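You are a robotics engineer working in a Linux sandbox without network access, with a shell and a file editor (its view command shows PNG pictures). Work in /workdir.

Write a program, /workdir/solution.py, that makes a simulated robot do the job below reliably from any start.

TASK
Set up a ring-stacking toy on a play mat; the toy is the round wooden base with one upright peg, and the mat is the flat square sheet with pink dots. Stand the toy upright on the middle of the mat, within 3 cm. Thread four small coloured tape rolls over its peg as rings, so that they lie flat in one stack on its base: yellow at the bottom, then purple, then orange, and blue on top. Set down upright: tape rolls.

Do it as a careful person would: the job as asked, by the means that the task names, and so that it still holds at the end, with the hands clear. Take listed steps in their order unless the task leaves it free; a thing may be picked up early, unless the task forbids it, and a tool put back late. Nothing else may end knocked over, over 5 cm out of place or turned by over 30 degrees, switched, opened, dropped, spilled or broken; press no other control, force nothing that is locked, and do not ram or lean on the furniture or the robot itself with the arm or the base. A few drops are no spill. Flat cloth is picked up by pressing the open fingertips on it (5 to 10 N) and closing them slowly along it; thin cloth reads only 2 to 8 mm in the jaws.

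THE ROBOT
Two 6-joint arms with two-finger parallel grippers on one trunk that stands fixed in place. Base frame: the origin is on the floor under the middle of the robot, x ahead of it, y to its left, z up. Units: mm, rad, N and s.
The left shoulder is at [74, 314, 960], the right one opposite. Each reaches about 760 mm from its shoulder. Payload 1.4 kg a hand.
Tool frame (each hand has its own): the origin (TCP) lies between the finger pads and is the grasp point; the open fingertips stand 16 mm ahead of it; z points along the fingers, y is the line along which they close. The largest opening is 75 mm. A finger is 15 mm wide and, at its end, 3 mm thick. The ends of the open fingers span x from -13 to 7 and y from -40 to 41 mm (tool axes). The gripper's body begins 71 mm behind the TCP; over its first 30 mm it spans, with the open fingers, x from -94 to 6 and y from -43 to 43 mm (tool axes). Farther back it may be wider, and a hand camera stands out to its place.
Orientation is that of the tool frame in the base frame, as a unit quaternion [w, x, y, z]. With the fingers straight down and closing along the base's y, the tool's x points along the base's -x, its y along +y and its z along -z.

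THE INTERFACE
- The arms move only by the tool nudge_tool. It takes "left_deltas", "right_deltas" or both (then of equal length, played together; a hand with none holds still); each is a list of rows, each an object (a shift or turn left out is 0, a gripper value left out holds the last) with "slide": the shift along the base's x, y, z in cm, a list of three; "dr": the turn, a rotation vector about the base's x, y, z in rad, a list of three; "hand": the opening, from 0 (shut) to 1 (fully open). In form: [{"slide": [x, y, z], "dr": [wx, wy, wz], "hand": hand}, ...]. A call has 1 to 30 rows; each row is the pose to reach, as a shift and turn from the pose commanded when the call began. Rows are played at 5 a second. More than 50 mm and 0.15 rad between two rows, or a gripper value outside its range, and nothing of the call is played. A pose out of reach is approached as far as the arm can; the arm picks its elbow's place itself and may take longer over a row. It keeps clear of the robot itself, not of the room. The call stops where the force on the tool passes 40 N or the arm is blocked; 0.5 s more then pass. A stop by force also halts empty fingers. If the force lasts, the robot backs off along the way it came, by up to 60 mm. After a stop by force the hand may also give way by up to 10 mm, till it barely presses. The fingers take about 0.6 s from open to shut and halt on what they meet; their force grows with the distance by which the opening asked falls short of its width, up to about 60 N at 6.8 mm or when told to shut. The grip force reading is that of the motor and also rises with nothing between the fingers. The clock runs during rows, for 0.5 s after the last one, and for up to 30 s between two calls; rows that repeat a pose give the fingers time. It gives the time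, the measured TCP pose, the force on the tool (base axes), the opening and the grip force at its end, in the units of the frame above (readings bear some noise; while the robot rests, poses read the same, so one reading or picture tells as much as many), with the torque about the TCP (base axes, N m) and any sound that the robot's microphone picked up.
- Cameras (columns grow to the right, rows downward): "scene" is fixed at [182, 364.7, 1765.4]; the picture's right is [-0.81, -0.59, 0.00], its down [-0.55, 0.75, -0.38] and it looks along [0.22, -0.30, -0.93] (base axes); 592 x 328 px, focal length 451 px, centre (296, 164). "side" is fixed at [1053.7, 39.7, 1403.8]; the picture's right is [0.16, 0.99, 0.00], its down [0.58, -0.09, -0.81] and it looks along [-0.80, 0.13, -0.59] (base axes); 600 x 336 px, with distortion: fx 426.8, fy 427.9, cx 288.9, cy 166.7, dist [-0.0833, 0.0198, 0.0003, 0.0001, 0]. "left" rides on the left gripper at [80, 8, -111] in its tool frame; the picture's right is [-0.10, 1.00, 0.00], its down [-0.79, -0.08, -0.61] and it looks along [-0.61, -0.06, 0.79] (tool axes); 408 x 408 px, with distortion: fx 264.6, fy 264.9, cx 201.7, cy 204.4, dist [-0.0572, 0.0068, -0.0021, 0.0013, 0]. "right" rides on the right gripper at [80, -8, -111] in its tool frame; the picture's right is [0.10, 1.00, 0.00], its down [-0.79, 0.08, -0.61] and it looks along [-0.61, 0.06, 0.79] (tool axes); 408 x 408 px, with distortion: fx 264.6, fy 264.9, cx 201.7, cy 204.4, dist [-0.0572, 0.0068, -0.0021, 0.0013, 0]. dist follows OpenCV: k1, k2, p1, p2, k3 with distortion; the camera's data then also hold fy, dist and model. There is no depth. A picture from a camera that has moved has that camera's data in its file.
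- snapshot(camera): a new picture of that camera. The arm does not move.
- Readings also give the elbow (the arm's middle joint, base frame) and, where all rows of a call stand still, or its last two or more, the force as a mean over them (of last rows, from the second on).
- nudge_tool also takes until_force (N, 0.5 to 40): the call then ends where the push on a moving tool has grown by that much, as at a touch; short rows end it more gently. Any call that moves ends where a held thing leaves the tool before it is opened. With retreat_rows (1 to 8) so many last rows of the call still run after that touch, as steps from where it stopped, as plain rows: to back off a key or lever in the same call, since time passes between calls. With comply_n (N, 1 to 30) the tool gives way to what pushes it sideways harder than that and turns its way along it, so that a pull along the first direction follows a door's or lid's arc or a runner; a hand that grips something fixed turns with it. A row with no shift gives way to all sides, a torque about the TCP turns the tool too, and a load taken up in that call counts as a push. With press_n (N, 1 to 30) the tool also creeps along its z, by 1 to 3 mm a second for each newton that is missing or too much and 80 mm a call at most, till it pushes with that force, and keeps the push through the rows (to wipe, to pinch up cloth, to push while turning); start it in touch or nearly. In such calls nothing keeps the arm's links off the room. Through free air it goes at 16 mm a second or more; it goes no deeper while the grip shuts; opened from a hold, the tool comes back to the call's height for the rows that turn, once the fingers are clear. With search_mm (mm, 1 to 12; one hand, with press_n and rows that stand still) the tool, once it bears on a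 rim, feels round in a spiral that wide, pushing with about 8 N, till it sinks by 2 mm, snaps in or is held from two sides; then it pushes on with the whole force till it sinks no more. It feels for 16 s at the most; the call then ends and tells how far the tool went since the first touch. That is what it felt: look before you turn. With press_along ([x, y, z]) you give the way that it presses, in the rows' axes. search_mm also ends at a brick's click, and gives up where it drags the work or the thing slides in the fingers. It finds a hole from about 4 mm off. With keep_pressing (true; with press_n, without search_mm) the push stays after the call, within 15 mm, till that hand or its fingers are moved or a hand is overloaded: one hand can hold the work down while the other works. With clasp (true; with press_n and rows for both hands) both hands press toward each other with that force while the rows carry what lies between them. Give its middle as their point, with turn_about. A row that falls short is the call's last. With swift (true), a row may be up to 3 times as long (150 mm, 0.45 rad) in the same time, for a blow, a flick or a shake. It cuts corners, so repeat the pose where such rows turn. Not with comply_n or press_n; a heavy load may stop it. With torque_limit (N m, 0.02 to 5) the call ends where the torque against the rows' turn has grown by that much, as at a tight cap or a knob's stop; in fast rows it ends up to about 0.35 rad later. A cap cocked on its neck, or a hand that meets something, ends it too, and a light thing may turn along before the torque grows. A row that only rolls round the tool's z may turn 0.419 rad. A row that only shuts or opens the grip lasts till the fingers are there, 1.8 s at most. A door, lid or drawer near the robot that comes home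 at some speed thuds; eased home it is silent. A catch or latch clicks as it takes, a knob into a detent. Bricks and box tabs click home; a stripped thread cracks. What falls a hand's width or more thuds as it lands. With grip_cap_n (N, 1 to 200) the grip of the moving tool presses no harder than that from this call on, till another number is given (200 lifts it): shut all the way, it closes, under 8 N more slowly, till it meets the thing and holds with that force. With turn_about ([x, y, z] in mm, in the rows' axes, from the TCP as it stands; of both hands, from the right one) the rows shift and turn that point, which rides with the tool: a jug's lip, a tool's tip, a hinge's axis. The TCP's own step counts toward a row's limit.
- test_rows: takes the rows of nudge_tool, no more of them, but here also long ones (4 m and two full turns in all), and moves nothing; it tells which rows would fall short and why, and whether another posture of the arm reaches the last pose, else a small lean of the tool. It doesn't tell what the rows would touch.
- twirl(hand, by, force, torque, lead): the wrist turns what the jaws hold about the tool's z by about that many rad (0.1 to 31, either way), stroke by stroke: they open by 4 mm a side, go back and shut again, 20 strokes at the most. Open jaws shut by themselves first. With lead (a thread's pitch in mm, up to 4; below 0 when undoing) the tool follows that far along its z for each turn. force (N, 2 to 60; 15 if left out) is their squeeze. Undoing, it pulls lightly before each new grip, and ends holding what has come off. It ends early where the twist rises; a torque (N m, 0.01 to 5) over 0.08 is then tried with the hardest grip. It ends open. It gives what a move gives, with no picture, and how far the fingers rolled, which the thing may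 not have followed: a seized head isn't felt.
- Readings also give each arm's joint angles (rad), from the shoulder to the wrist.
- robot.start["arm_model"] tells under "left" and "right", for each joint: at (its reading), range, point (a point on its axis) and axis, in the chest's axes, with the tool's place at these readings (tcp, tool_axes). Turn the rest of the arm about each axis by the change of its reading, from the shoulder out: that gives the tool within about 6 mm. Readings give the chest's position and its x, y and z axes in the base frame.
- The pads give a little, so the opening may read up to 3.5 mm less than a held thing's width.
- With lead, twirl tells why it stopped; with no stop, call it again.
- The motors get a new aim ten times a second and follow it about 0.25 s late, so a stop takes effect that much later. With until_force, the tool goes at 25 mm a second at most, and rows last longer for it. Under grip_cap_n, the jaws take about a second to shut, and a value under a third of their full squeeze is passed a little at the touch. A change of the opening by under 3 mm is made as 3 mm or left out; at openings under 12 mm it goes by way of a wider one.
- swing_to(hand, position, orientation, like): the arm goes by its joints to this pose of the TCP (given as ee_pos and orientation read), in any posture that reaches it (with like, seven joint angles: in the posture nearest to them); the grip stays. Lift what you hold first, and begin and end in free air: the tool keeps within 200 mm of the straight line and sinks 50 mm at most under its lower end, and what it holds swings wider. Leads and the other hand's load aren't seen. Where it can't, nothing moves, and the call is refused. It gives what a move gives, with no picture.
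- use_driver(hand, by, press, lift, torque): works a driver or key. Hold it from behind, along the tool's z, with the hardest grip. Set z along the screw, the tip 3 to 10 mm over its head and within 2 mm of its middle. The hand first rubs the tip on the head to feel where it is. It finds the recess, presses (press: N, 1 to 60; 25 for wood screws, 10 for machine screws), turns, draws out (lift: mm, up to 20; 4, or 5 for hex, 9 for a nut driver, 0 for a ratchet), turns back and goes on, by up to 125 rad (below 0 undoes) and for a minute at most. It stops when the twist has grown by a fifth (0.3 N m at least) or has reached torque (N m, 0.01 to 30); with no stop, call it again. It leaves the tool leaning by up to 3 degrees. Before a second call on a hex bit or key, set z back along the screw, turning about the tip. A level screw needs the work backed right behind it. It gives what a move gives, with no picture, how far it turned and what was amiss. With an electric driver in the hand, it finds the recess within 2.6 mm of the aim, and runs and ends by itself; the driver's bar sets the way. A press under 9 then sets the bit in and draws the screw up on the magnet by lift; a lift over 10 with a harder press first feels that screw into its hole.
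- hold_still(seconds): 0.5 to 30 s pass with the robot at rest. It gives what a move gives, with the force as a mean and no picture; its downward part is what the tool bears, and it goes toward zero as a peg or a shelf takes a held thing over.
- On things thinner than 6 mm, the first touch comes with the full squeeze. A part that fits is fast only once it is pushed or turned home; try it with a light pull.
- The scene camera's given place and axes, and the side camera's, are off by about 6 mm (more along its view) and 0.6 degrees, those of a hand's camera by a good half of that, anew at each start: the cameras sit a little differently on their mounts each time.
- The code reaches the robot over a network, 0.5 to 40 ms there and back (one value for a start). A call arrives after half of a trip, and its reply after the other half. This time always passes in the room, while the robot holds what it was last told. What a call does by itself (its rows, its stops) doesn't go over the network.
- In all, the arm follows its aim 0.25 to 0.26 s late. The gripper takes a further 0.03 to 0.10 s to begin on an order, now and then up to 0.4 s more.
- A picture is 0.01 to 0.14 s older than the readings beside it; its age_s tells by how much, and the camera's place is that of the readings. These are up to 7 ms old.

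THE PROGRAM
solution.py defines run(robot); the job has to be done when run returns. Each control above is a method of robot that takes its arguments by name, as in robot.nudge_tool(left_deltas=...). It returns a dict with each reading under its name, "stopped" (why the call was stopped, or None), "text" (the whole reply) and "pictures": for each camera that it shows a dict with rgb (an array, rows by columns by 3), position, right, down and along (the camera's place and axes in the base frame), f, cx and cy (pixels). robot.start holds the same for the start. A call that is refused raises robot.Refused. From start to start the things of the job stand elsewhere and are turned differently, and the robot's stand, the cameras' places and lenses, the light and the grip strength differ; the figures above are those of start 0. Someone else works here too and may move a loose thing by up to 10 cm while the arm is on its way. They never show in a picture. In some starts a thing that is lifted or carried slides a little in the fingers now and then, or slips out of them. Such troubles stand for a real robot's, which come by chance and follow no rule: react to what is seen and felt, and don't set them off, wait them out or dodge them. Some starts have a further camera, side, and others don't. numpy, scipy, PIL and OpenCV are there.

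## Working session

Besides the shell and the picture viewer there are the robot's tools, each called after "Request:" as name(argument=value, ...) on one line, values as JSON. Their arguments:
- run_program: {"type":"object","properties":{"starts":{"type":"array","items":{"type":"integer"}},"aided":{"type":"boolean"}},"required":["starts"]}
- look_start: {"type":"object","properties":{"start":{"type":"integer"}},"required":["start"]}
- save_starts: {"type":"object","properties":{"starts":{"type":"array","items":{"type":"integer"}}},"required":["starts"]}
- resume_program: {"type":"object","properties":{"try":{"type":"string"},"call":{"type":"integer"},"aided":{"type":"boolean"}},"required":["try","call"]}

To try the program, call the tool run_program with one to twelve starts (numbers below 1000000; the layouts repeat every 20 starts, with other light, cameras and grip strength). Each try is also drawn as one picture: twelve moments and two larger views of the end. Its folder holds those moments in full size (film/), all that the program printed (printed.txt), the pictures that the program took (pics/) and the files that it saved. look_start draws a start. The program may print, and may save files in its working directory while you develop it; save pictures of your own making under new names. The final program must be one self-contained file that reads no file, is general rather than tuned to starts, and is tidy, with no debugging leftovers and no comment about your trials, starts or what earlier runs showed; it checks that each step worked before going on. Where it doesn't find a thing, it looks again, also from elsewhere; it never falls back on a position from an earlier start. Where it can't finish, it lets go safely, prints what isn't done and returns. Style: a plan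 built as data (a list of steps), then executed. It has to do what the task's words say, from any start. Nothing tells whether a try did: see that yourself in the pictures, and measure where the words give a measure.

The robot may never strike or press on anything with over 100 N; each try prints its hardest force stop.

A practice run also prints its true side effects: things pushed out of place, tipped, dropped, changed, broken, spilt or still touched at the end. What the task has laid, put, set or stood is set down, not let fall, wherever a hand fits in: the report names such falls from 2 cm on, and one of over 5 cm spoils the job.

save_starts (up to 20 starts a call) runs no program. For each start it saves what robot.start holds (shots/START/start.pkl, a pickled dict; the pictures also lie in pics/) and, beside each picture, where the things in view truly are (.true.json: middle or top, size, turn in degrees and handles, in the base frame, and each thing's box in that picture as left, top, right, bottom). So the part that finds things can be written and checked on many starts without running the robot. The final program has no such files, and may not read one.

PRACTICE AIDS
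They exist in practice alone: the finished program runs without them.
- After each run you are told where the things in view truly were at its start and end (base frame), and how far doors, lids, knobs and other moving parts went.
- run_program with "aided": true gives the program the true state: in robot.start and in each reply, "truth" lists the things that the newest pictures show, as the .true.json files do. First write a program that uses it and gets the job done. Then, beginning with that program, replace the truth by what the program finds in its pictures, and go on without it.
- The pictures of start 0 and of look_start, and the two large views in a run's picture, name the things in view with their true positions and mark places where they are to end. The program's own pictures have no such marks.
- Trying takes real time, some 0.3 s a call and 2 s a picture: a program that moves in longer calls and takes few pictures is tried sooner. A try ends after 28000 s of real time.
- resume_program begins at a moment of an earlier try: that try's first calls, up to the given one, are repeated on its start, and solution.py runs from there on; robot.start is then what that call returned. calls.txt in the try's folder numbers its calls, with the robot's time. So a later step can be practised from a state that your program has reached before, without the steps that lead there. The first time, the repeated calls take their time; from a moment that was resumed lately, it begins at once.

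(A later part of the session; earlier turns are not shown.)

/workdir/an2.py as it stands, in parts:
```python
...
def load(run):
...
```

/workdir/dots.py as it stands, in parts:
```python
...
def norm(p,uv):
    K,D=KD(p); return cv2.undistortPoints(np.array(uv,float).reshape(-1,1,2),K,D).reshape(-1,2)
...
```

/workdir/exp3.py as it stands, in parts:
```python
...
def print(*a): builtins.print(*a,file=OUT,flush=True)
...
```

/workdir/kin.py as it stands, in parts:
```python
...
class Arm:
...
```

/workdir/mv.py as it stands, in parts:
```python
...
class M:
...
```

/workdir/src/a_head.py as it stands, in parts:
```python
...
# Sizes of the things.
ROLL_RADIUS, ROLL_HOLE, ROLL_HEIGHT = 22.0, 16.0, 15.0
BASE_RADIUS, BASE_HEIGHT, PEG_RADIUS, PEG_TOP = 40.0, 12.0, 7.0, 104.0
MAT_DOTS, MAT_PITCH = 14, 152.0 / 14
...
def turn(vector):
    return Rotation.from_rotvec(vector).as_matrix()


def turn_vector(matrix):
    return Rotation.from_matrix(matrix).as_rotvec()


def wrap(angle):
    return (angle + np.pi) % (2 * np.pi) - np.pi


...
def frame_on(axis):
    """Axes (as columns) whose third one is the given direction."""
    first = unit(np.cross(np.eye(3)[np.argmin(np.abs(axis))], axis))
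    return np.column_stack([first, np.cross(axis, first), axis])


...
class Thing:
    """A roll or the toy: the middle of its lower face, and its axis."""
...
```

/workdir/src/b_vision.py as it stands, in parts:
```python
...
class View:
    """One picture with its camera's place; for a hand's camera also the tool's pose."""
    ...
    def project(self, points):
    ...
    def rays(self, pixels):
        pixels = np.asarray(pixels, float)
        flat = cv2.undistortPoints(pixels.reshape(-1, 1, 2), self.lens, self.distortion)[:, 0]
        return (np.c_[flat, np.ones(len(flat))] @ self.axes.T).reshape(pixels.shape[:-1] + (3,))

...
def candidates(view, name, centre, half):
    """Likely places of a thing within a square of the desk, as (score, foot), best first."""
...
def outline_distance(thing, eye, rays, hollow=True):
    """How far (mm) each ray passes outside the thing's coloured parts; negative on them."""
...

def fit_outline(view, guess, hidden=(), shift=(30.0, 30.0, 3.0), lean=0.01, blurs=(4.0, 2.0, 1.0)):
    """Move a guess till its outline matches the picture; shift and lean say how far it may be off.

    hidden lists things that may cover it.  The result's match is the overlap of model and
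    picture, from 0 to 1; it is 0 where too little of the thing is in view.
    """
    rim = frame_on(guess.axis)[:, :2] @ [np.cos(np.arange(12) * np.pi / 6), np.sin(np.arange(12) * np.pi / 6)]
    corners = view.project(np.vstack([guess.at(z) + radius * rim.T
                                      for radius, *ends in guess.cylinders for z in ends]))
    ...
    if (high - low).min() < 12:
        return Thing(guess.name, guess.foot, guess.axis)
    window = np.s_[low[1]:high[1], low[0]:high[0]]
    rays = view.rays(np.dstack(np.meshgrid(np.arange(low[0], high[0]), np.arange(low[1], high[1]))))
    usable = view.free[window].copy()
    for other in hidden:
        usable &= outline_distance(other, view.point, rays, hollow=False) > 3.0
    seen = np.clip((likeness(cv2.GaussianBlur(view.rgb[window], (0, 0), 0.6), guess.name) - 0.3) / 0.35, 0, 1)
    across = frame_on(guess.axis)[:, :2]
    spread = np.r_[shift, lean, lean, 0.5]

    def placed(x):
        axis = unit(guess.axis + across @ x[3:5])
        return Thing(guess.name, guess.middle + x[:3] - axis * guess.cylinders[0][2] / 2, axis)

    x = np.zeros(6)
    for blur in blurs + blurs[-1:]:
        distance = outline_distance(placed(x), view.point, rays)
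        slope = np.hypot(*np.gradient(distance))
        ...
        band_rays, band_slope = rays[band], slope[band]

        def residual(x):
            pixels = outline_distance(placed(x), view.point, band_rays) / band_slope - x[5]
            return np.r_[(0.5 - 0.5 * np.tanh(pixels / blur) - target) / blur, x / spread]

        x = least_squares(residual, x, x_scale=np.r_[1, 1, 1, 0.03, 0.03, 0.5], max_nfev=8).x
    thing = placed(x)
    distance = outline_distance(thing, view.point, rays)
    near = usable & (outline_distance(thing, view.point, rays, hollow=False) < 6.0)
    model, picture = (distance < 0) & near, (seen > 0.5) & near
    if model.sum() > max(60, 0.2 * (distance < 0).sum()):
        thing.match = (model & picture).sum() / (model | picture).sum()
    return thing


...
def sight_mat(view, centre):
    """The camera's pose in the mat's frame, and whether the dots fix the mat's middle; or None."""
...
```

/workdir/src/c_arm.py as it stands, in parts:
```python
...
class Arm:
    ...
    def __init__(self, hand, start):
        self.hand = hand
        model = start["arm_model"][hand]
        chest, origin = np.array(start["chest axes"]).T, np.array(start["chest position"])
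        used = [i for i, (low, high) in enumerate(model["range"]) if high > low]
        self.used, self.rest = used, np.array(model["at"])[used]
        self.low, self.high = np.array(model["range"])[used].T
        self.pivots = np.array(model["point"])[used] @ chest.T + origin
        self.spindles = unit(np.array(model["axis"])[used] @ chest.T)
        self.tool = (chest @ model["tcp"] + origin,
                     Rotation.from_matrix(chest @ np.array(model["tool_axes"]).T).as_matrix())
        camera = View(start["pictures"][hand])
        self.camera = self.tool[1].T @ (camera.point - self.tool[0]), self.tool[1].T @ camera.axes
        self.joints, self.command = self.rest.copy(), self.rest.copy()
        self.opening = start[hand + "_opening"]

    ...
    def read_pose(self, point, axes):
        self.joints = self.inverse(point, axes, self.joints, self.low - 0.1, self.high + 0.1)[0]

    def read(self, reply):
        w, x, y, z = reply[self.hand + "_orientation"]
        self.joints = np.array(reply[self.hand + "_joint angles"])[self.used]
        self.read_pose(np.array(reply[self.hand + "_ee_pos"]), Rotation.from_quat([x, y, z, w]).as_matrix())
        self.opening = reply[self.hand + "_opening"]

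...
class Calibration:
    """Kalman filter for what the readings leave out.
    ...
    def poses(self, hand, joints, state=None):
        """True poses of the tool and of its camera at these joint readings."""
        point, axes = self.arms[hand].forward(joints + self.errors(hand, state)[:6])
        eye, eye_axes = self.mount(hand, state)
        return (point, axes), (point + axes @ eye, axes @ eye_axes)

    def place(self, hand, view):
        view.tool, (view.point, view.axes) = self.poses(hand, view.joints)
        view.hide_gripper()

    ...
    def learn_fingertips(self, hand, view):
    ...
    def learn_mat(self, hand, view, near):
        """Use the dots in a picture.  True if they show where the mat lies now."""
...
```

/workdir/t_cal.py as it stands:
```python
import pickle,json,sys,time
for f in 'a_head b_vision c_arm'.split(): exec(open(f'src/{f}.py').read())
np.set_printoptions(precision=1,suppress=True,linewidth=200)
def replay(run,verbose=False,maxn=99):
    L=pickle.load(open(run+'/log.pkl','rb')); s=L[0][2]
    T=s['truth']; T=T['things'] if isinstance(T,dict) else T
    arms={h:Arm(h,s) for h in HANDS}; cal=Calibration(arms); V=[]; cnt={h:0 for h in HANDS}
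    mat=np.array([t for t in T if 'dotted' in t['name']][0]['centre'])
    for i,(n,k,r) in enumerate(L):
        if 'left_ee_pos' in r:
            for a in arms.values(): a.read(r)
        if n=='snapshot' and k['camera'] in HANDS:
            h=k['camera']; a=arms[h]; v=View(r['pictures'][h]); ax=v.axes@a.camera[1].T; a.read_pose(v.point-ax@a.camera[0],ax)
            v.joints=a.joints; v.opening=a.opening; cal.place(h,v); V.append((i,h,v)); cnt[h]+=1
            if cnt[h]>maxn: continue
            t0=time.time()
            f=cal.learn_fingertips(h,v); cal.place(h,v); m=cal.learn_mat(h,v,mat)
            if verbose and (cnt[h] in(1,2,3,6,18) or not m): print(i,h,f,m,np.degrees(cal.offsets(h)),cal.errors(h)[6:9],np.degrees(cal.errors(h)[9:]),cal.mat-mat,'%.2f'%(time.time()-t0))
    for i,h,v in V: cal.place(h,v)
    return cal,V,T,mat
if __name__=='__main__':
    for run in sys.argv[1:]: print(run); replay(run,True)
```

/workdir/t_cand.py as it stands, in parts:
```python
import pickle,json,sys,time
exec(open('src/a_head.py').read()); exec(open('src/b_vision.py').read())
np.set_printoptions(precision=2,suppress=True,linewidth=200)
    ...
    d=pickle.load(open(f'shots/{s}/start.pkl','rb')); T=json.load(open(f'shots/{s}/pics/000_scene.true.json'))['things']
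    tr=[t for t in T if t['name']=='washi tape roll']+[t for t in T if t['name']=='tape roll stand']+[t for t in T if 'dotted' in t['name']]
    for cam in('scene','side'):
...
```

View /workdir/start0/pics/000_scene.png

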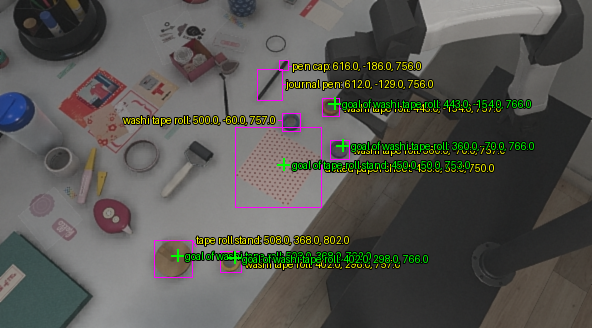

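View /workdir/start0/pics/000_side.png

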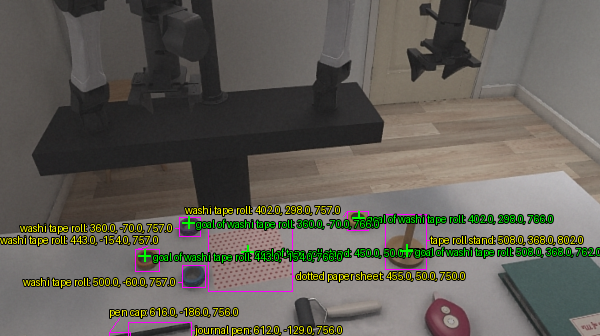

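```bash
cd /workdir && cat > t_fit.py <<'EOF'
exec(open('t_cal.py').read().split("if __name__")[0])
def draw(v,things,col=(0,255,0),sc=2,im=None):
    if im is None: im=cv2.resize(np.clip(v.rgb*1.3,0,255).astype(np.uint8)[...,::-1],None,fx=sc,fy=sc,interpolation=cv2.INTER_CUBIC)
    a=np.linspace(0,2*np.pi,40)
    for t in things:
        F=frame_on(t.axis); rim=(F[:,:2]@[np.cos(a),np.sin(a)]).T
        circ=[(r,z) for r,*e in t.cylinders for z in e]
        if t.name in ORDER: circ.append((ROLL_HOLE,ROLL_HEIGHT))
        for r,z in circ:
            p=(v.project(t.at(z)+r*rim)+0.5)*sc-0.5
            cv2.polylines(im,[np.round(p*16).astype(np.int32)],False,col,1,cv2.LINE_AA,4)
    return im
def truths(T):
    R=[t for t in T if t['name']=='washi tape roll']; out={}
    for n,t in zip(ORDER,R): out[n]=Thing(n,np.array([*t['centre'][:2],750.0]))
    t=[t for t in T if t['name']=='tape roll stand'][0]; out['toy']=Thing('toy',np.array([*t['centre'][:2],750.0]))
    return out
if __name__=='__main__':
  ims=[]
  for run in sys.argv[1:]:
    cal,V,T,mat=replay(run); tr=truths(T); print(run,'desk',cal.desk,'mat',cal.mat-mat)
    for i,h,v in V:
        fits=[]
        for n,t in tr.items():
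            d=np.linalg.norm(t.middle-v.point); p=v.project(t.middle)
            if d>330 or p.min()<10 or p.max()>398: continue
            t0=time.time()
            c=candidates(v,n,np.r_[t.foot[:2],cal.desk],70)
            if not c: print(i,h,n,'no candidate',p); continue
            t1=time.time()
            f=fit_outline(v,Thing(n,c[0][1]),hidden=[tr['toy']] if n!='toy' else [])
            print(i,h,n,'d%.0f'%d,p.round(),'cand %.2f'%c[0][0],c[0][1]-t.foot,'fit',f.foot-t.foot,'lean %.1f match %.2f'%(np.degrees(f.lean),f.match),'%.2f %.2f'%(t1-t0,time.time()-t1))
            fits.append(f)
        if fits: cv2.imwrite('v/fit_%03d.png'%i,draw(v,fits))
EOF
rm -f v/fit_*; python3 t_fit.py runs/004_start2
```

```text
runs/004_start2 desk 747.0268364650433 mat [-8.8  5.8 -3. ]
2 right yellow d286 [291. 122.] cand 0.82 [-8.  8. -3.] fit [ -3.9  18.6 -12.5] lean 0.1 match 0.86 0.02 0.06
123 left yellow d269 [129.  99.] cand 0.93 [-8.  6. -3.] fit [-10.3   7.8 -10.6] lean 0.5 match 0.88 0.02 0.06
123 left blue d313 [373. 224.] cand 0.76 [-6.  4. -3.] fit [-5.5  1.5 -8.1] lean 0.0 match 0.92 0.02 0.05
244 left yellow d240 [189.  69.] cand 0.87 [-8.  6. -3.] fit [-3.9  3.2 -9.8] lean 0.6 match 0.90 0.02 0.07
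246 left yellow d182 [191. 121.] cand 0.85 [-10.   4.  -3.] fit [-6.3  2.2 -8.3] lean 0.4 match 0.84 0.02 0.08
249 left yellow d278 [226. 169.] cand 0.89 [-10.   6.  -3.] fit [-12.2   5.3  -9.5] lean 0.2 match 0.84 0.02 0.05
251 left yellow d203 [225. 186.] cand 0.89 [-12.   6.  -3.] fit [-12.6   3.9  -8.2] lean 0.4 match 0.90 0.02 0.06
254 right purple d240 [201.  52.] cand 0.85 [-6.  4. -3.] fit [-3.7  5.3 -8.7] lean 0.3 match 0.92 0.02 0.06
254 right orange d294 [24. 65.] cand 0.81 [-4.  4. -3.] fit [  4.3   0.2 -13.4] lean 0.1 match 0.86 0.02 0.08
254 right blue d326 [209. 151.] cand 0.72 [-8.  4. -3.] fit [  1.3   9.1 -11.2] lean 0.5 match 0.89 0.02 0.05
256 right purple d181 [196.  96.] cand 0.81 [-8.  6. -3.] fit [-5.7  6.3 -6.9] lean 0.2 match 0.90 0.02 0.08
256 right blue d281 [207. 191.] cand 0.63 [-8.  6. -3.] fit [  2.7  12.2 -10.9] lean 0.5 match 0.89 0.02 0.06
259 right purple d277 [183. 150.] cand 0.84 [-8.  4. -3.] fit [-9.8  4.2 -8.8] lean 0.1 match 0.94 0.02 0.05
259 right blue d303 [ 58. 138.] cand 0.86 [-10.   6.  -3.] fit [ -8.    8.  -11.1] lean 0.1 match 0.91 0.02 0.05
261 right purple d204 [190. 163.] cand 0.82 [-10.   4.  -3.] fit [-10.2   4.5  -6.7] lean 0.1 match 0.95 0.03 0.06
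261 right blue d237 [ 22. 147.] cand 0.82 [-10.   6.  -3.] fit [-8.4  7.9 -9. ] lean 0.2 match 0.92 0.02 0.06
264 right orange d239 [204.  46.] cand 0.90 [-4.  2. -3.] fit [ -0.    1.7 -11.6] lean 0.7 match 0.87 0.02 0.06
266 right orange d187 [200.  99.] cand 0.87 [-6.  2. -3.] fit [ -1.3   2.  -10. ] lean 0.5 match 0.82 0.02 0.07
269 right orange d279 [185. 149.] cand 0.89 [-6.  4. -3.] fit [ -7.9   3.9 -10.5] lean 0.3 match 0.84 0.02 0.05
271 right purple no candidate [227.  319.4]
271 right orange d203 [187. 165.] cand 0.90 [-8.  2. -3.] fit [-8.4  2.3 -8.9] lean 0.3 match 0.90 0.02 0.07
271 right blue no candidate [102.7 345.9]
274 right blue d245 [209.  45.] cand 0.87 [-6.  8. -3.] fit [-4.   8.5 -9. ] lean 0.3 match 0.93 0.02 0.06
276 right blue d184 [198.  99.] cand 0.84 [-8.  8. -3.] fit [-6.   8.5 -7.4] lean 0.2 match 0.92 0.02 0.07
279 left toy d243 [187.  79.] cand 0.89 [-10.   8.  -3.] fit [ -7.1   8.7 -10.7] lean 0.4 match 0.94 0.01 0.30
281 left toy d268 [183. 116.] cand 0.96 [-7. 11. -3.] fit [-7.8  7.1 -7.4] lean 0.8 match 0.99 0.01 0.08
```

```bash
cd /workdir && cat > crop.py <<'EOF'
import cv2,sys,numpy as np
ims=[]
for f,(x,y) in [('246',(191,121)),('251',(225,186)),('256',(196,96)),('261',(190,163)),('266',(200,99)),('271',(187,165)),('276',(198,99))]:
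    im=cv2.imread(f'v/fit_{f}.png'); ims.append(cv2.resize(im[2*y-100:2*y+100,2*x-100:2*x+100],None,fx=2,fy=2,interpolation=cv2.INTER_CUBIC))
im=cv2.imread('v/fit_279.png'); ims.append(im[0:400,174:574])
cv2.imwrite('v/a.png',np.vstack([np.hstack(ims[:4]),np.hstack(ims[4:])]))
EOF
python3 crop.py
```

```text
(no output)
```

View /workdir/v/a.png

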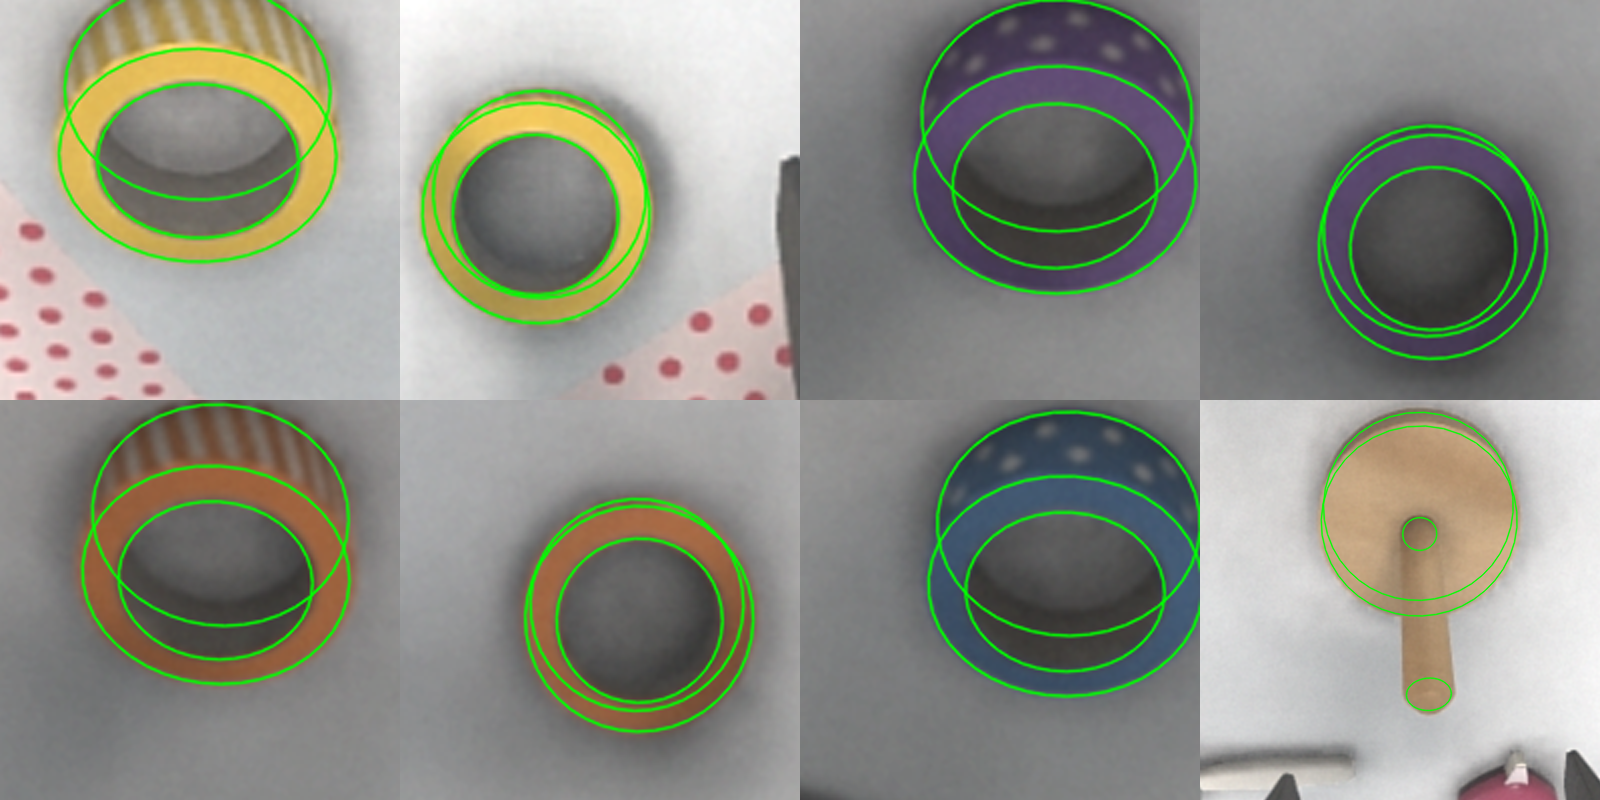

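```bash
cd /workdir && cat > t_rad.py <<'EOF'
exec(open('t_fit.py').read().split("if __name__")[0])
# measure radii directly: top-view of top face at z=desk+15, radial profile of colour
for run in sys.argv[1:]:
    cal,V,T,mat=replay(run); tr=truths(T); print(run,'desk',cal.desk,'mat',cal.mat-mat)
    for hole in (15.0,15.5,16.0):
      ROLL_HOLE=hole; out={}
      for i,h,v in V:
        for n,t in tr.items():
            d=np.linalg.norm(t.middle-v.point); p=v.project(t.middle)
            if d>300 or p.min()<40 or p.max()>368: continue
            if n=='toy' and hole!=16: continue
            c=candidates(v,n,np.r_[t.foot[:2],cal.desk],70)
            if not c or c[0][0]<0.6: continue
            f=fit_outline(v,Thing(n,c[0][1]),hidden=[tr['toy']] if n!='toy' else [],shift=(30,30,30))
            out.setdefault(n,[]).append(np.r_[(np.linalg.norm(f.middle-v.point)/np.linalg.norm(Thing(n,c[0][1]).middle-v.point)-1)*100,f.match*100,c[0][1]-t.foot])
      for n in out: print(hole,n,len(out[n]),np.median(out[n],0),np.std(out[n],0))
EOF
python3 t_rad.py runs/002_start0 runs/003_start18 runs/003_start3 runs/003_start11
```

```text
Traceback (most recent call last):
  File "/workdir/t_rad.py", line 1, in <module>
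    exec(open('t_fit.py').read().split("if __name__")[0])
    ~~~~^^^^^^^^^^^^^^^^^^^^^^^^^^^^^^^^^^^^^^^^^^^^^^^^^
  File "<string>", line 1
    exec(open('t_cal.py').read().split("
                                       ^
SyntaxError: unterminated string literal (detected at line 1)
```

```bash
cd /workdir && cat > dv.py <<'EOF'
import pickle,json,sys,time,glob,os
for f in 'a_head b_vision c_arm'.split(): exec(open(f'/workdir/src/{f}.py').read())
np.set_printoptions(precision=1,suppress=True,linewidth=200)
def replay(run,verbose=False,maxn=99):
    L=pickle.load(open(run+'/log.pkl','rb')); s=L[0][2]
    T=s['truth']; T=T['things'] if isinstance(T,dict) else T
    arms={h:Arm(h,s) for h in HANDS}; cal=Calibration(arms); V=[]; cnt={h:0 for h in HANDS}
    mat=np.array([t for t in T if 'dotted' in t['name']][0]['centre'])
    for i,(n,k,r) in enumerate(L):
        if 'left_ee_pos' in r:
            for a in arms.values(): a.read(r)
        if n=='snapshot' and k['camera'] in HANDS:
            h=k['camera']; a=arms[h]; v=View(r['pictures'][h]); ax=v.axes@a.camera[1].T; a.read_pose(v.point-ax@a.camera[0],ax)
            v.joints=a.joints; v.opening=a.opening; cal.place(h,v); V.append((i,h,v)); cnt[h]+=1
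            if cnt[h]>maxn: continue
            f=cal.learn_fingertips(h,v); cal.place(h,v); m=cal.learn_mat(h,v,mat)
    for i,h,v in V: cal.place(h,v)
    return cal,V,T,mat
def draw(v,things,col=(0,255,0),sc=2,im=None):
    if im is None: im=cv2.resize(np.clip(v.rgb*1.3,0,255).astype(np.uint8)[...,::-1],None,fx=sc,fy=sc,interpolation=cv2.INTER_CUBIC)
    a=np.linspace(0,2*np.pi,40)
    for t in things:
        F=frame_on(t.axis); rim=(F[:,:2]@[np.cos(a),np.sin(a)]).T
        circ=[(r,z) for r,*e in t.cylinders for z in e]
        if t.name in ORDER: circ.append((ROLL_HOLE,ROLL_HEIGHT))
        for r,z in circ:
            p=(v.project(t.at(z)+r*rim)+0.5)*sc-0.5
            cv2.polylines(im,[np.round(p*16).astype(np.int32)],False,col,1,cv2.LINE_AA,4)
    return im
def truths(T):
    R=[t for t in T if t['name']=='washi tape roll']; out={}
    for n,t in zip(ORDER,R): out[n]=Thing(n,np.array([*t['centre'][:2],750.0]))
    t=[t for t in T if t['name']=='tape roll stand'][0]; out['toy']=Thing('toy',np.array([*t['centre'][:2],750.0]))
    return out
EOF
sed -i "1s/.*/exec(open('dv.py').read())/" t_rad.py && python3 t_rad.py runs/002_start0 runs/003_start18 runs/003_start3 runs/003_start11
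```

```text
runs/002_start0 desk 745.0035456709868 mat [-4.9  0.6 -5. ]
15.0 orange 2 [ 1.3 89.  -6.   0.  -5. ] [0.1 0.1 0.  0.  0. ]
15.0 blue 6 [-0.1 87.1 -6.   0.  -5. ] [0.7 1.5 0.9 1.6 0. ]
15.0 purple 2 [ 0.2 84.5 -9.  -2.  -5. ] [0.1 0.3 1.  0.  0. ]
15.5 orange 2 [ 2.6 90.2 -6.   0.  -5. ] [0.1 0.3 0.  0.  0. ]
15.5 blue 6 [ 1.  91.2 -6.   0.  -5. ] [0.7 1.8 0.9 1.6 0. ]
15.5 purple 2 [ 1.4 90.  -9.  -2.  -5. ] [0.1 0.1 1.  0.  0. ]
16.0 orange 2 [ 3.9 88.2 -6.   0.  -5. ] [0.1 0.4 0.  0.  0. ]
16.0 blue 6 [ 2.2 92.5 -6.   0.  -5. ] [0.7 1.1 0.9 1.6 0. ]
16.0 purple 2 [ 2.6 92.8 -9.  -2.  -5. ] [0.2 0.2 1.  0.  0. ]
runs/003_start18 desk 748.0928288968961 mat [ 1.   0.8 -1.9]
15.0 blue 3 [ 0.1 85.   2.   0.  -1.9] [0.5 1.3 0.9 0.9 0. ]
15.5 blue 3 [ 1.3 91.4  2.   0.  -1.9] [0.4 2.2 0.9 0.9 0. ]
16.0 blue 3 [ 2.6 94.9  2.   0.  -1.9] [0.4 2.2 0.9 0.9 0. ]
runs/003_start3 desk 748.081183572254 mat [-1.3 -3.8 -1.9]
15.0 yellow 6 [ 1.  90.4  0.  -2.  -1.9] [0.7 0.9 1.4 1.4 0. ]
15.0 blue 3 [ 0.8 86.4 -4.  -6.  -1.9] [0.3 0.5 0.9 0.9 0. ]
15.5 yellow 6 [ 2.2 89.7  0.  -2.  -1.9] [0.6 0.5 1.4 1.4 0. ]
15.5 blue 3 [ 2.  90.4 -4.  -6.  -1.9] [0.3 0.7 0.9 0.9 0. ]
16.0 yellow 6 [ 3.5 87.5  0.  -2.  -1.9] [0.6 0.7 1.4 1.4 0. ]
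16.0 blue 3 [ 3.2 93.5 -4.  -6.  -1.9] [0.3 0.4 0.9 0.9 0. ]
runs/003_start11 desk 750.6200539200904 mat [-3.  -3.5  0.6]
15.0 purple 4 [-0.2 84.8 -5.  -4.   0.6] [0.1 0.4 1.  0.  0. ]
15.5 purple 4 [ 1.  90.5 -5.  -4.   0.6] [0.1 0.7 1.  0.  0. ]
16.0 purple 4 [ 2.2 93.9 -5.  -4.   0.6] [0.1 0.2 1.  0.  0. ]
```

```bash
cd /workdir && cat > t_scale.py <<'EOF'
exec(open('dv.py').read())
for run in sys.argv[1:]:
    cal,V,T,mat=replay(run); S=[]
    for i,h,v in V:
        s=sight_mat(v,cal.mat)
        if s is None: continue
        eye,ax,whole=s
        ang=turn_vector(v.axes@ax.T)[2]
        if abs(wrap(ang-cal.state[27]))>np.pi/2: eye,ax=eye*[-1,-1,1],np.diag([-1.,-1,1])@ax
        S.append((h,v,eye,ax))
    sd=np.r_[np.radians([0.7,0.8,1.0,1.2,2.0,3.0]),[3.5]*3,np.radians([0.3]*3)]
    def res(x):
        st=x[:28]; out=[st[:24]/np.r_[sd,sd]]
        for h,v,eye,ax in S:
            (tool,_),(p,A)=cal.poses(h,v.joints,st); M=turn(st[27]*UP); SA=M@ax
            stl=st[24:27]+M@eye*x[28]+SA@A.T@(tool-p)
            out.append(np.r_[(tool-stl)/1.2,turn_vector(A@SA.T)/np.radians(0.2)])
        return np.concatenate(out)
    f=least_squares(res,np.r_[cal.state,1.0],x_scale='jac',loss='soft_l1'); C=np.linalg.inv(f.jac.T@f.jac)
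    print(run,len(S),'scale %.4f +- %.4f'%(f.x[28],C[28,28]**.5),'mat',f.x[24:27]-mat,'sd desk %.1f'%C[26,26]**.5,'heights',np.array([e[2] for _,_,e,_ in S]).round())
EOF
python3 t_scale.py runs/002_start0 runs/003_start18 runs/003_start3 runs/003_start11
```

```text
runs/002_start0 12 scale 1.0006 +- 0.0067 mat [-8.6  1.5  3.6] sd desk 6.2 heights [330. 326. 260. 252. 196. 191. 123. 121. 211. 232. 238. 246.]
runs/003_start18 45 scale 1.0076 +- 0.0039 mat [ 1.5  0.6 -2.4] sd desk 2.9 heights [265. 265. 281. 281. 245. 327. 270. 270. 293. 258. 288. 288. 255. 273. 290. 290. 304. 246. 281. 230. 200. 200. 248. 214. 312. 313. 203. 271. 229. 228. 231. 275. 264. 264. 294. 227. 179. 243. 179.
 242. 179. 235. 179. 243. 179.]
runs/003_start3 45 scale 1.0042 +- 0.0038 mat [-0.5 -4.   1.1] sd desk 2.2 heights [246. 252. 276. 276. 281. 275. 297. 297. 237. 230. 288. 288. 245. 214. 308. 308. 213. 282. 240. 223. 272. 272. 262. 295. 262. 262. 293. 334. 290. 290. 238. 217. 256. 256. 281. 303. 173. 238. 174.
 233. 174. 234. 174. 235. 174.]
runs/003_start11 45 scale 1.0024 +- 0.0038 mat [-3.1 -3.6  1.2] sd desk 2.2 heights [246. 255. 280. 280. 283. 277. 299. 299. 241. 230. 293. 293. 246. 214. 313. 313. 212. 284. 252. 230. 281. 281. 271. 305. 274. 274. 300. 345. 298. 298. 248. 225. 263. 262. 290. 312. 181. 237. 181.
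 236. 181. 236. 181. 237. 181.]
```

```bash
cd /workdir && python3 - <<'EOF'
s=open('src/b_vision.py').read()
s=s.replace("""    across = frame_on(guess.axis)[:, :2]
    spread = np.r_[shift, lean, lean, 0.5]
""","""    stripe = 1 + 2 * round(2.5 * view.lens[0, 0] / np.linalg.norm(guess.middle - view.point))
    seen = cv2.morphologyEx(seen, cv2.MORPH_CLOSE, cv2.getStructuringElement(cv2.MORPH_ELLIPSE, (stripe, stripe)))
    across = frame_on(guess.axis)[:, :2]
    spread = np.r_[shift, lean, lean, 0.5]
""")
open('src/b_vision.py','w').write(s)
s=open('t_rad.py').read()
s=s.replace("for hole in (15.0,15.5,16.0):\n      ROLL_HOLE=hole;","for outer,hole in ((22,16),(21.6,15.7),(22,15.5)):\n      ROLL_RADIUS=outer; ROLL_HOLE=hole;").replace("print(hole,n,","print(outer,hole,n,")
s=s.replace("if d>300 or p.min()<40 or p.max()>368","if d>340 or p.min()<30 or p.max()>378")
open('t_rad.py','w').write(s)
EOF
python3 t_rad.py runs/003_start18 runs/003_start3 runs/003_start11 runs/004_start2
```

```text
runs/003_start18 desk 748.0928288968961 mat [ 1.   0.8 -1.9]
22 16 blue 7 [ 3.5 93.6  0.   0.  -1.9] [0.5 1.3 1.  0.7 0. ]
22 16 toy 3 [ 4.3 96.4  2.  -4.  -1.9] [0.6 1.9 2.8 1.4 0. ]
22 16 yellow 2 [ 4.3 86.3  1.   3.  -1.9] [0.  2.2 1.  1.  0. ]
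21.6 15.7 blue 7 [ 1.8 93.   0.   0.  -1.9] [0.5 1.4 1.  0.7 0. ]
21.6 15.7 yellow 2 [ 2.5 86.1  1.   3.  -1.9] [0.1 2.1 1.  1.  0. ]
22 15.5 blue 7 [ 2.3 91.2  0.   0.  -1.9] [0.5 1.3 1.  0.7 0. ]
22 15.5 yellow 2 [ 3.  88.4  1.   3.  -1.9] [0.1 2.6 1.  1.  0. ]
runs/003_start3 desk 748.081183572254 mat [-1.3 -3.8 -1.9]
22 16 yellow 11 [ 4.1 87.5  0.  -2.  -1.9] [1.4 2.2 1.3 2.1 0. ]
22 16 purple 2 [ 2.4 95.2 -2.  -4.  -1.9] [0.  0.3 0.  0.  0. ]
22 16 blue 6 [ 3.7 94.3 -2.  -5.  -1.9] [0.5 1.5 0.9 1.  0. ]
21.6 15.7 yellow 11 [ 2.4 87.4  0.  -2.  -1.9] [1.4 2.1 1.3 2.1 0. ]
21.6 15.7 purple 2 [ 0.7 95.1 -2.  -4.  -1.9] [0.  0.5 0.  0.  0. ]
21.6 15.7 blue 6 [ 1.9 94.  -2.  -5.  -1.9] [0.5 1.5 0.9 1.  0. ]
22 15.5 yellow 11 [ 2.9 89.5  0.  -2.  -1.9] [1.4 2.1 1.3 2.1 0. ]
22 15.5 purple 2 [ 1.2 92.7 -2.  -4.  -1.9] [0.  0.1 0.  0.  0. ]
22 15.5 blue 6 [ 2.5 91.3 -2.  -5.  -1.9] [0.5 1.6 0.9 1.  0. ]
runs/003_start11 desk 750.6200539200904 mat [-3.  -3.5  0.6]
22 16 purple 12 [ 2.5 94.6 -4.  -4.   0.6] [0.4 1.1 1.4 0.9 0. ]
22 16 yellow 3 [ 4.5 86.4 -2.   0.   0.6] [0.  0.5 0.9 0.  0. ]
22 16 blue 3 [ 3.2 94.4 -6.  -6.   0.6] [0.3 0.5 0.9 0.  0. ]
21.6 15.7 purple 12 [ 0.8 94.3 -4.  -4.   0.6] [0.4 1.1 1.4 0.9 0. ]
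21.6 15.7 yellow 3 [ 2.8 86.3 -2.   0.   0.6] [0.  0.5 0.9 0.  0. ]
21.6 15.7 blue 3 [ 1.5 94.7 -6.  -6.   0.6] [0.3 0.3 0.9 0.  0. ]
22 15.5 purple 12 [ 1.3 91.9 -4.  -4.   0.6] [0.4 1.1 1.4 0.9 0. ]
22 15.5 yellow 3 [ 3.4 88.1 -2.   0.   0.6] [0.1 1.4 0.9 0.  0. ]
22 15.5 blue 3 [ 2.1 94.9 -6.  -6.   0.6] [0.3 0.5 0.9 0.  0. ]
runs/004_start2 desk 747.0268364650433 mat [-8.8  5.8 -3. ]
22 16 yellow 6 [ 3.6 88.4 -9.   6.  -3. ] [1.2 3.1 1.5 1.2 0. ]
22 16 blue 6 [ 3.2 93.7 -8.   6.  -3. ] [1.8 1.6 1.4 1.6 0. ]
22 16 purple 4 [ 2.7 94.7 -8.   4.  -3. ] [0.4 0.5 1.4 0.9 0. ]
22 16 orange 4 [ 3.9 89.2 -6.   2.  -3. ] [0.6 3.  1.4 0.9 0. ]
22 16 toy 2 [ 3.1 95.1 -8.5  9.5 -3. ] [0.7 1.5 1.5 1.5 0. ]
21.6 15.7 yellow 6 [ 1.9 88.4 -9.   6.  -3. ] [1.2 3.1 1.5 1.2 0. ]
21.6 15.7 blue 6 [ 1.5 93.3 -8.   6.  -3. ] [1.8 1.5 1.4 1.6 0. ]
21.6 15.7 purple 4 [ 0.9 94.4 -8.   4.  -3. ] [0.4 0.9 1.4 0.9 0. ]
21.6 15.7 orange 4 [ 2.1 89.2 -6.   2.  -3. ] [0.6 3.  1.4 0.9 0. ]
22 15.5 yellow 6 [ 2.4 91.9 -9.   6.  -3. ] [1.2 2.4 1.5 1.2 0. ]
22 15.5 blue 6 [ 2. 92. -8.  6. -3.] [1.8 0.9 1.4 1.6 0. ]
22 15.5 purple 4 [ 1.5 91.3 -8.   4.  -3. ] [0.4 1.  1.4 0.9 0. ]
22 15.5 orange 4 [ 2.7 91.4 -6.   2.  -3. ] [0.6 2.  1.4 0.9 0. ]
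```

```bash
cd /workdir && python3 - <<'EOF'
s=open('src/a_head.py').read()
s=s.replace("22.0, 16.0, 15.0","22.0, 15.0, 15.0").replace("40.0, 12.0, 7.0, 104.0","40.0, 12.0, 8.0, 104.0")
open('src/a_head.py','w').write(s)
s=open('src/b_vision.py').read()
s=s.replace("spread = np.r_[shift, lean, lean, 0.5]","spread = np.r_[shift, lean, lean, 1.0]")
s=s.replace("shift=(30.0, 30.0, 3.0)","shift=(30.0, 30.0, 1.5)")
s=s.replace("""    distance = outline_distance(thing, view.point, rays)
    near =""","""    distance = outline_distance(thing, view.point, rays) / slope - x[5]
    near =""")
open('src/b_vision.py','w').write(s)
EOF
cat > t_plate.py <<'EOF'
exec(open('dv.py').read())
s=pickle.load(open('shots/0/start.pkl','rb'))
a=Arm('left',s); print(a.pivots, a.low,a.high)
v=View(s['pictures']['side'])
for z in (840,860,880,893):
    print(z,[ (v.point+r*(z-v.point[2])/r[2]).round()[:2] for r in v.rays(np.array([[33,152],[383,121],[62,108],[357,86]],float))])
sc=View(s['pictures']['scene'])
ims=[]
for w in (v,sc):
    im=cv2.resize(np.clip(w.rgb*2,0,255).astype(np.uint8)[...,::-1],None,fx=1.5,fy=1.5)
    for z,col in ((880,(0,255,0)),(830,(0,0,255))):
        P=np.array([[130,380,z],[130,-380,z],[-100,-380,z],[-100,380,z]],float)
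        Q=np.vstack([np.linspace(P[i],P[(i+1)%4],10) for i in range(4)])
        cv2.polylines(im,[(w.project(Q)*1.5).astype(np.int32)],True,col,1)
    ims.append(im[:490,:880])
cv2.imwrite('v/a.png',np.vstack(ims))
EOF
python3 t_plate.py; python3 t_rad.py runs/004_start2 | head -3; rm v/fit*; python3 t_fit.py runs/004_start2 | tail -16
```

```text
[[  60.1  300.   919.2]
 [  74.   314.4  960.1]
 [  85.1  325.9 1223.6]
 [ 259.2  506.4 1249.6]
 [ 286.8  535.2 1175.8]
 [ 259.4  507.  1140.3]] [-2.6 -1.5  0.  -1.5  0.  -2.1] [3.  2.1 3.1 1.5 3.1 2.1]
840 [array([ 133., -444.]), array([127., 438.]), array([ -91., -434.]), array([-89., 431.])]
860 [array([ 165., -426.]), array([159., 424.]), array([ -51., -417.]), array([-49., 417.])]
880 [array([ 198., -409.]), array([192., 410.]), array([ -10., -400.]), array([ -8., 403.])]
893 [array([ 219., -398.]), array([214., 401.]), array([  16., -389.]), array([ 18., 394.])]
runs/004_start2 desk 747.0268364650433 mat [-8.8  5.8 -3. ]
22 16 yellow 6 [ 3.7 94.3 -9.   6.  -3. ] [1.2 1.6 1.5 1.2 0. ]
22 16 blue 6 [ 3.2 93.9 -8.   6.  -3. ] [1.8 1.4 1.4 1.6 0. ]
256 right purple d181 [196.  96.] cand 0.81 [-8.  6. -3.] fit [-8.   5.2 -3.9] lean 0.3 match 0.94 0.02 0.07
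256 right blue d281 [207. 191.] cand 0.63 [-8.  6. -3.] fit [-3.9  8.8 -6.7] lean 0.6 match 0.92 0.02 0.06
259 right purple d277 [183. 150.] cand 0.84 [-8.  4. -3.] fit [-9.3  3.5 -3.2] lean 0.1 match 0.96 0.02 0.05
259 right blue d303 [ 58. 138.] cand 0.86 [-10.   6.  -3.] fit [-9.9  5.7 -4.6] lean 0.2 match 0.91 0.02 0.05
261 right purple d204 [190. 163.] cand 0.82 [-10.   4.  -3.] fit [-9.4  3.8 -2. ] lean 0.1 match 0.95 0.02 0.05
261 right blue d237 [ 22. 147.] cand 0.82 [-10.   6.  -3.] fit [-10.2   5.5  -3.7] lean 0.8 match 0.91 0.02 0.06
264 right orange d239 [204.  46.] cand 0.90 [-4.  2. -3.] fit [-3.2  1.5 -6.2] lean 0.9 match 0.90 0.02 0.06
266 right orange d187 [200.  99.] cand 0.87 [-6.  2. -3.] fit [-4.4  1.8 -6.4] lean 0.7 match 0.92 0.02 0.07
269 right orange d279 [185. 149.] cand 0.89 [-6.  4. -3.] fit [-7.5  3.  -4.2] lean 0.3 match 0.96 0.02 0.05
271 right purple no candidate [227.  319.4]
271 right orange d203 [187. 165.] cand 0.90 [-8.  2. -3.] fit [-8.   1.4 -3.8] lean 0.3 match 0.96 0.02 0.06
271 right blue no candidate [102.7 345.9]
274 right blue d245 [209.  45.] cand 0.87 [-6.  8. -3.] fit [-6.6  7.1 -4. ] lean 0.6 match 0.93 0.02 0.05
276 right blue d184 [198.  99.] cand 0.84 [-8.  8. -3.] fit [-8.3  7.3 -4.2] lean 0.5 match 0.95 0.02 0.07
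279 left toy d243 [187.  79.] cand 0.89 [-10.   8.  -3.] fit [-10.    8.6  -5.1] lean 1.8 match 0.99 0.01 0.24
281 left toy d268 [183. 116.] cand 0.96 [-7. 11. -3.] fit [-8.4  6.1 -3.7] lean 1.6 match 0.99 0.01 0.09
```

View /workdir/v/a.png

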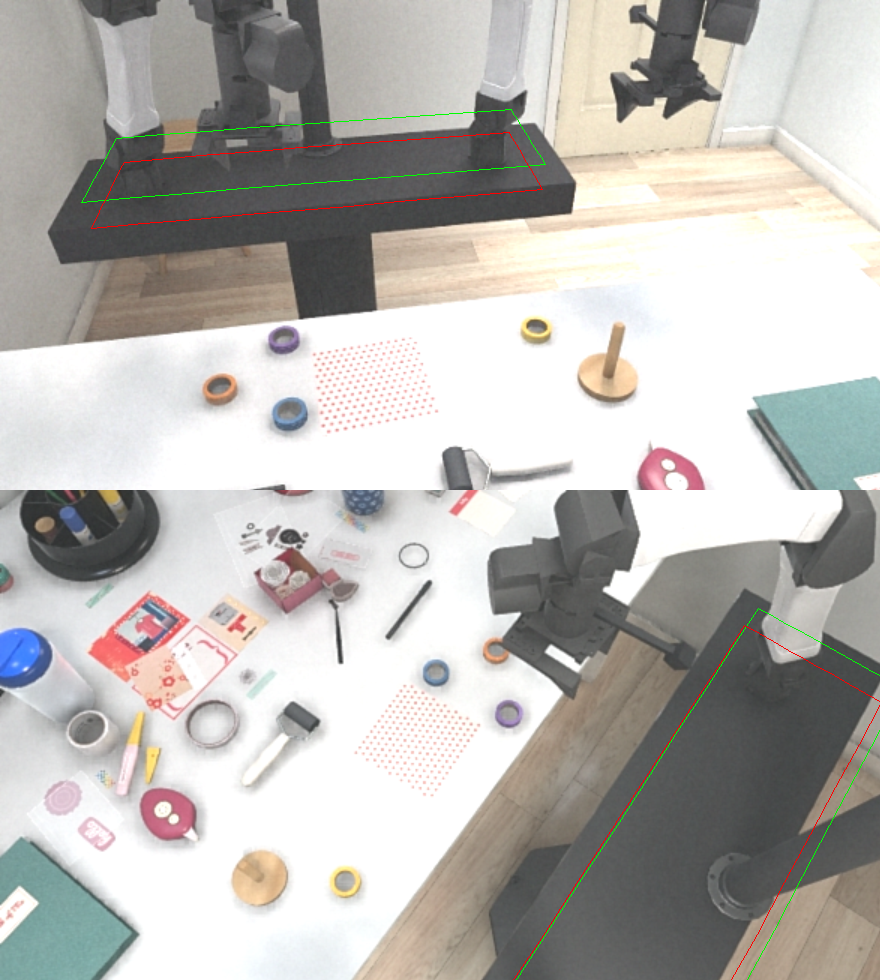

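```bash
cd /workdir && cat > t_park.py <<'EOF'
exec(open('dv.py').read())
for k in range(20):
    s=pickle.load(open(f'shots/{k}/start.pkl','rb'))
    print(k,np.round(s['left_ee_pos']),np.round(s['right_ee_pos']),np.round(s['pictures']['scene']['position']),'side' in s['pictures'],np.round(s['chest position']))
EOF
python3 t_park.py; python3 - <<'EOF'
import pickle
L=pickle.load(open('/workdir/runs/004_start2/log.pkl','rb'))
for n,k,r in L[1:4]:
    print(n,{a:(b if a!='pictures' else list(b)) for a,b in r.items() if a not in('truth',)})
EOF
```

```text
0 [ 215.  508. 1009.] [ 266.  -64. 1011.] [ 182.  365. 1765.] True [  0.  -0. 960.]
1 [ 252.  476. 1008.] [ 308. -131. 1010.] [ 247.  584. 2048.] True [ -0.   0. 960.]
2 [ 247.  482. 1009.] [ 264.  -65. 1011.] [ 278. -136. 1818.] True [  0.  -0. 960.]
3 [ 250.  479. 1009.] [ 264.  -74. 1010.] [ 363.   -6. 1847.] True [  0.   0. 960.]
4 [ 234.  498. 1010.] [ 265.  -62. 1011.] [ 631.  273. 1776.] True [  0.  -0. 960.]
5 [ 287.  272. 1010.] [ 272.  -24. 1011.] [ 500.  -50. 1796.] True [ -0.  -0. 960.]
6 [ 327.  222. 1012.] [ 263.  -66. 1011.] [ 644. -160. 1745.] True [ -0.   0. 960.]
7 [ 261.  468. 1009.] [ 261.  -81. 1010.] [ 401. -122. 1833.] True [  0.   0. 960.]
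8 [ 245.  485. 1009.] [ 259.  -87. 1011.] [ 691. -100. 1777.] True [  0.   0. 960.]
9 [ 246.  484. 1009.] [ 254.  -97. 1011.] [ 405.  468. 1774.] True [  0.   0. 960.]
10 [ 306.  298. 1009.] [ 284. -427. 1010.] [  -4. -417. 2177.] True [  0.  -0. 960.]
11 [ 235.  487. 1010.] [ 266.  -54. 1011.] [ 421.   14. 1832.] True [  0.   0. 960.]
12 [ 247.  482. 1008.] [ 263.  -70. 1010.] [ 442.  -17. 1792.] True [  0.   0. 960.]
13 [ 221.  512. 1028.] [ 264.  -65. 1010.] [ 388.  323. 1812.] True [ -0.  -0. 960.]
14 [ 250.  478. 1010.] [ 254. -100. 1011.] [ 655.   62. 1783.] True [ -0.   0. 960.]
15 [ 261.  462. 1008.] [ 296. -151. 1010.] [ 314.  537. 2110.] True [  0.   0. 960.]
16 [ 283.  431. 1010.] [ 293. -158. 1010.] [ 557.  157. 2174.] True [ -0.  -0. 960.]
17 [ 208.  513. 1010.] [ 394. -301.  885.] [ 266.   26. 1822.] True [  0.   0. 960.]
18 [ 269.  453. 1008.] [ 301. -141. 1010.] [ 402.  341. 1793.] True [  0.   0. 960.]
19 [ 325.  220. 1010.] [ 261.  -82. 1010.] [ 597.  -10. 2101.] True [ -0.   0. 960.]
nudge_tool {'stopped': None, 'text': "clock: 2.3\nleft_ee_pos: [247.0, 481.7, 1008.7]\nleft_orientation: [-0.001, 0.0, 1.0, 0.006]\nleft_force: [-1.0, 0.5, 0.5]\nleft_wrist_torque: [0.02, 0.03, 0.0]\nleft_opening: 74.9\nleft_grip_force: 0.0\nleft_joint angles: [-0.66, 0.082, 0.0, 1.627, 1.428, 1.581, -0.66]\nleft_elbow: [92.9, 326.1, 1223.1]\nright_ee_pos: [501.2, 50.0, 893.3]\nright_orientation: [0.228, -0.317, 0.917, 0.081]\nright_force: [-8.3, -7.2, -1.5]\nright_wrist_torque: [-0.05, 0.06, -0.1]\nright_opening: 74.9\nright_grip_force: 0.0\nright_joint angles: [0.67, 0.967, 0.0, 0.778, 0.908, 1.569, 0.005]\nright_elbow: [245.9, -153.1, 1110.1]\nright joints allow a turn about the tool's z of: [2.094, -2.094]\nchest position: [0.0, -0.0, 960.1]\nchest axes: [[1.0, 0.0, 0.0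], [0.0, 1.0, 0.0], [0.0, 0.0, 1.0]]", 'clock': 2.3, 'left_ee_pos': [247.0, 481.7, 1008.7], 'left_orientation': [-0.001, 0.0, 1.0, 0.006], 'left_force': [-1.0, 0.5, 0.5], 'left_wrist_torque': [0.02, 0.03, 0.0], 'left_opening': 74.9, 'left_grip_force': 0.0, 'left_joint angles': [-0.66, 0.082, 0.0, 1.627, 1.428, 1.581, -0.66], 'left_elbow': [92.9, 326.1, 1223.1], 'right_ee_pos': [501.2, 50.0, 893.3], 'right_orientation': [0.228, -0.317, 0.917, 0.081], 'right_force': [-8.3, -7.2, -1.5], 'right_wrist_torque': [-0.05, 0.06, -0.1], 'right_opening': 74.9, 'right_grip_force': 0.0, 'right_joint angles': [0.67, 0.967, 0.0, 0.778, 0.908, 1.569, 0.005], 'right_elbow': [245.9, -153.1, 1110.1], "right joints allow a turn about the tool's z of": [2.094, -2.094], 'chest position': [0.0, -0.0, 960.1], 'chest axes': [[1.0, 0.0, 0.0], [0.0, 1.0, 0.0], [0.0, 0.0, 1.0]], 'pictures': []}
snapshot {'stopped': None, 'text': 'taken', 'taken': '', 'pictures': ['right']}
nudge_tool {'stopped': None, 'text': "clock: 3.3\nleft_ee_pos: [247.0, 481.6, 1008.7]\nleft_orientation: [-0.001, 0.0, 1.0, 0.006]\nleft_force: [0.1, 0.7, -0.4]\nleft_mean force: [-0.15, 0.05, 0.14]\nleft_wrist_torque: [0.01, -0.04, -0.03]\nleft_opening: 74.9\nleft_grip_force: 0.0\nleft_joint angles: [-0.66, 0.082, 0.0, 1.627, 1.428, 1.581, -0.66]\nleft_elbow: [92.9, 326.1, 1223.1]\nright_ee_pos: [501.2, 49.9, 893.4]\nright_orientation: [0.228, -0.316, 0.917, 0.08]\nright_force: [-6.8, -5.4, -1.2]\nright_mean force: [-7.21, -4.94, -1.49]\nright_wrist_torque: [-0.02, 0.02, 0.01]\nright_opening: 74.9\nright_grip_force: 0.0\nright_joint angles: [0.67, 0.967, 0.0, 0.778, 0.908, 1.571, 0.005]\nright_elbow: [245.9, -153.1, 1110.1]\nright joints allow a turn about the tool's z of: [2.094, -2.094]\nchest position: [0.0, -0.0, 960.1]\nchest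 axes: [[1.0, 0.0, 0.0], [0.0, 1.0, 0.0], [0.0, 0.0, 1.0]]", 'clock': 3.3, 'left_ee_pos': [247.0, 481.6, 1008.7], 'left_orientation': [-0.001, 0.0, 1.0, 0.006], 'left_force': [0.1, 0.7, -0.4], 'left_mean force': [-0.15, 0.05, 0.14], 'left_wrist_torque': [0.01, -0.04, -0.03], 'left_opening': 74.9, 'left_grip_force': 0.0, 'left_joint angles': [-0.66, 0.082, 0.0, 1.627, 1.428, 1.581, -0.66], 'left_elbow': [92.9, 326.1, 1223.1], 'right_ee_pos': [501.2, 49.9, 893.4], 'right_orientation': [0.228, -0.316, 0.917, 0.08], 'right_force': [-6.8, -5.4, -1.2], 'right_mean force': [-7.21, -4.94, -1.49], 'right_wrist_torque': [-0.02, 0.02, 0.01], 'right_opening': 74.9, 'right_grip_force': 0.0, 'right_joint angles': [0.67, 0.967, 0.0, 0.778, 0.908, 1.571, 0.005], 'right_elbow': [245.9, -153.1, 1110.1], "right joints allow a turn about the tool's z of": [2.094, -2.094], 'chest position': [0.0, -0.0, 960.1], 'chest axes': [[1.0, 0.0, 0.0], [0.0, 1.0, 0.0], [0.0, 0.0, 1.0]], 'pictures': []}
```

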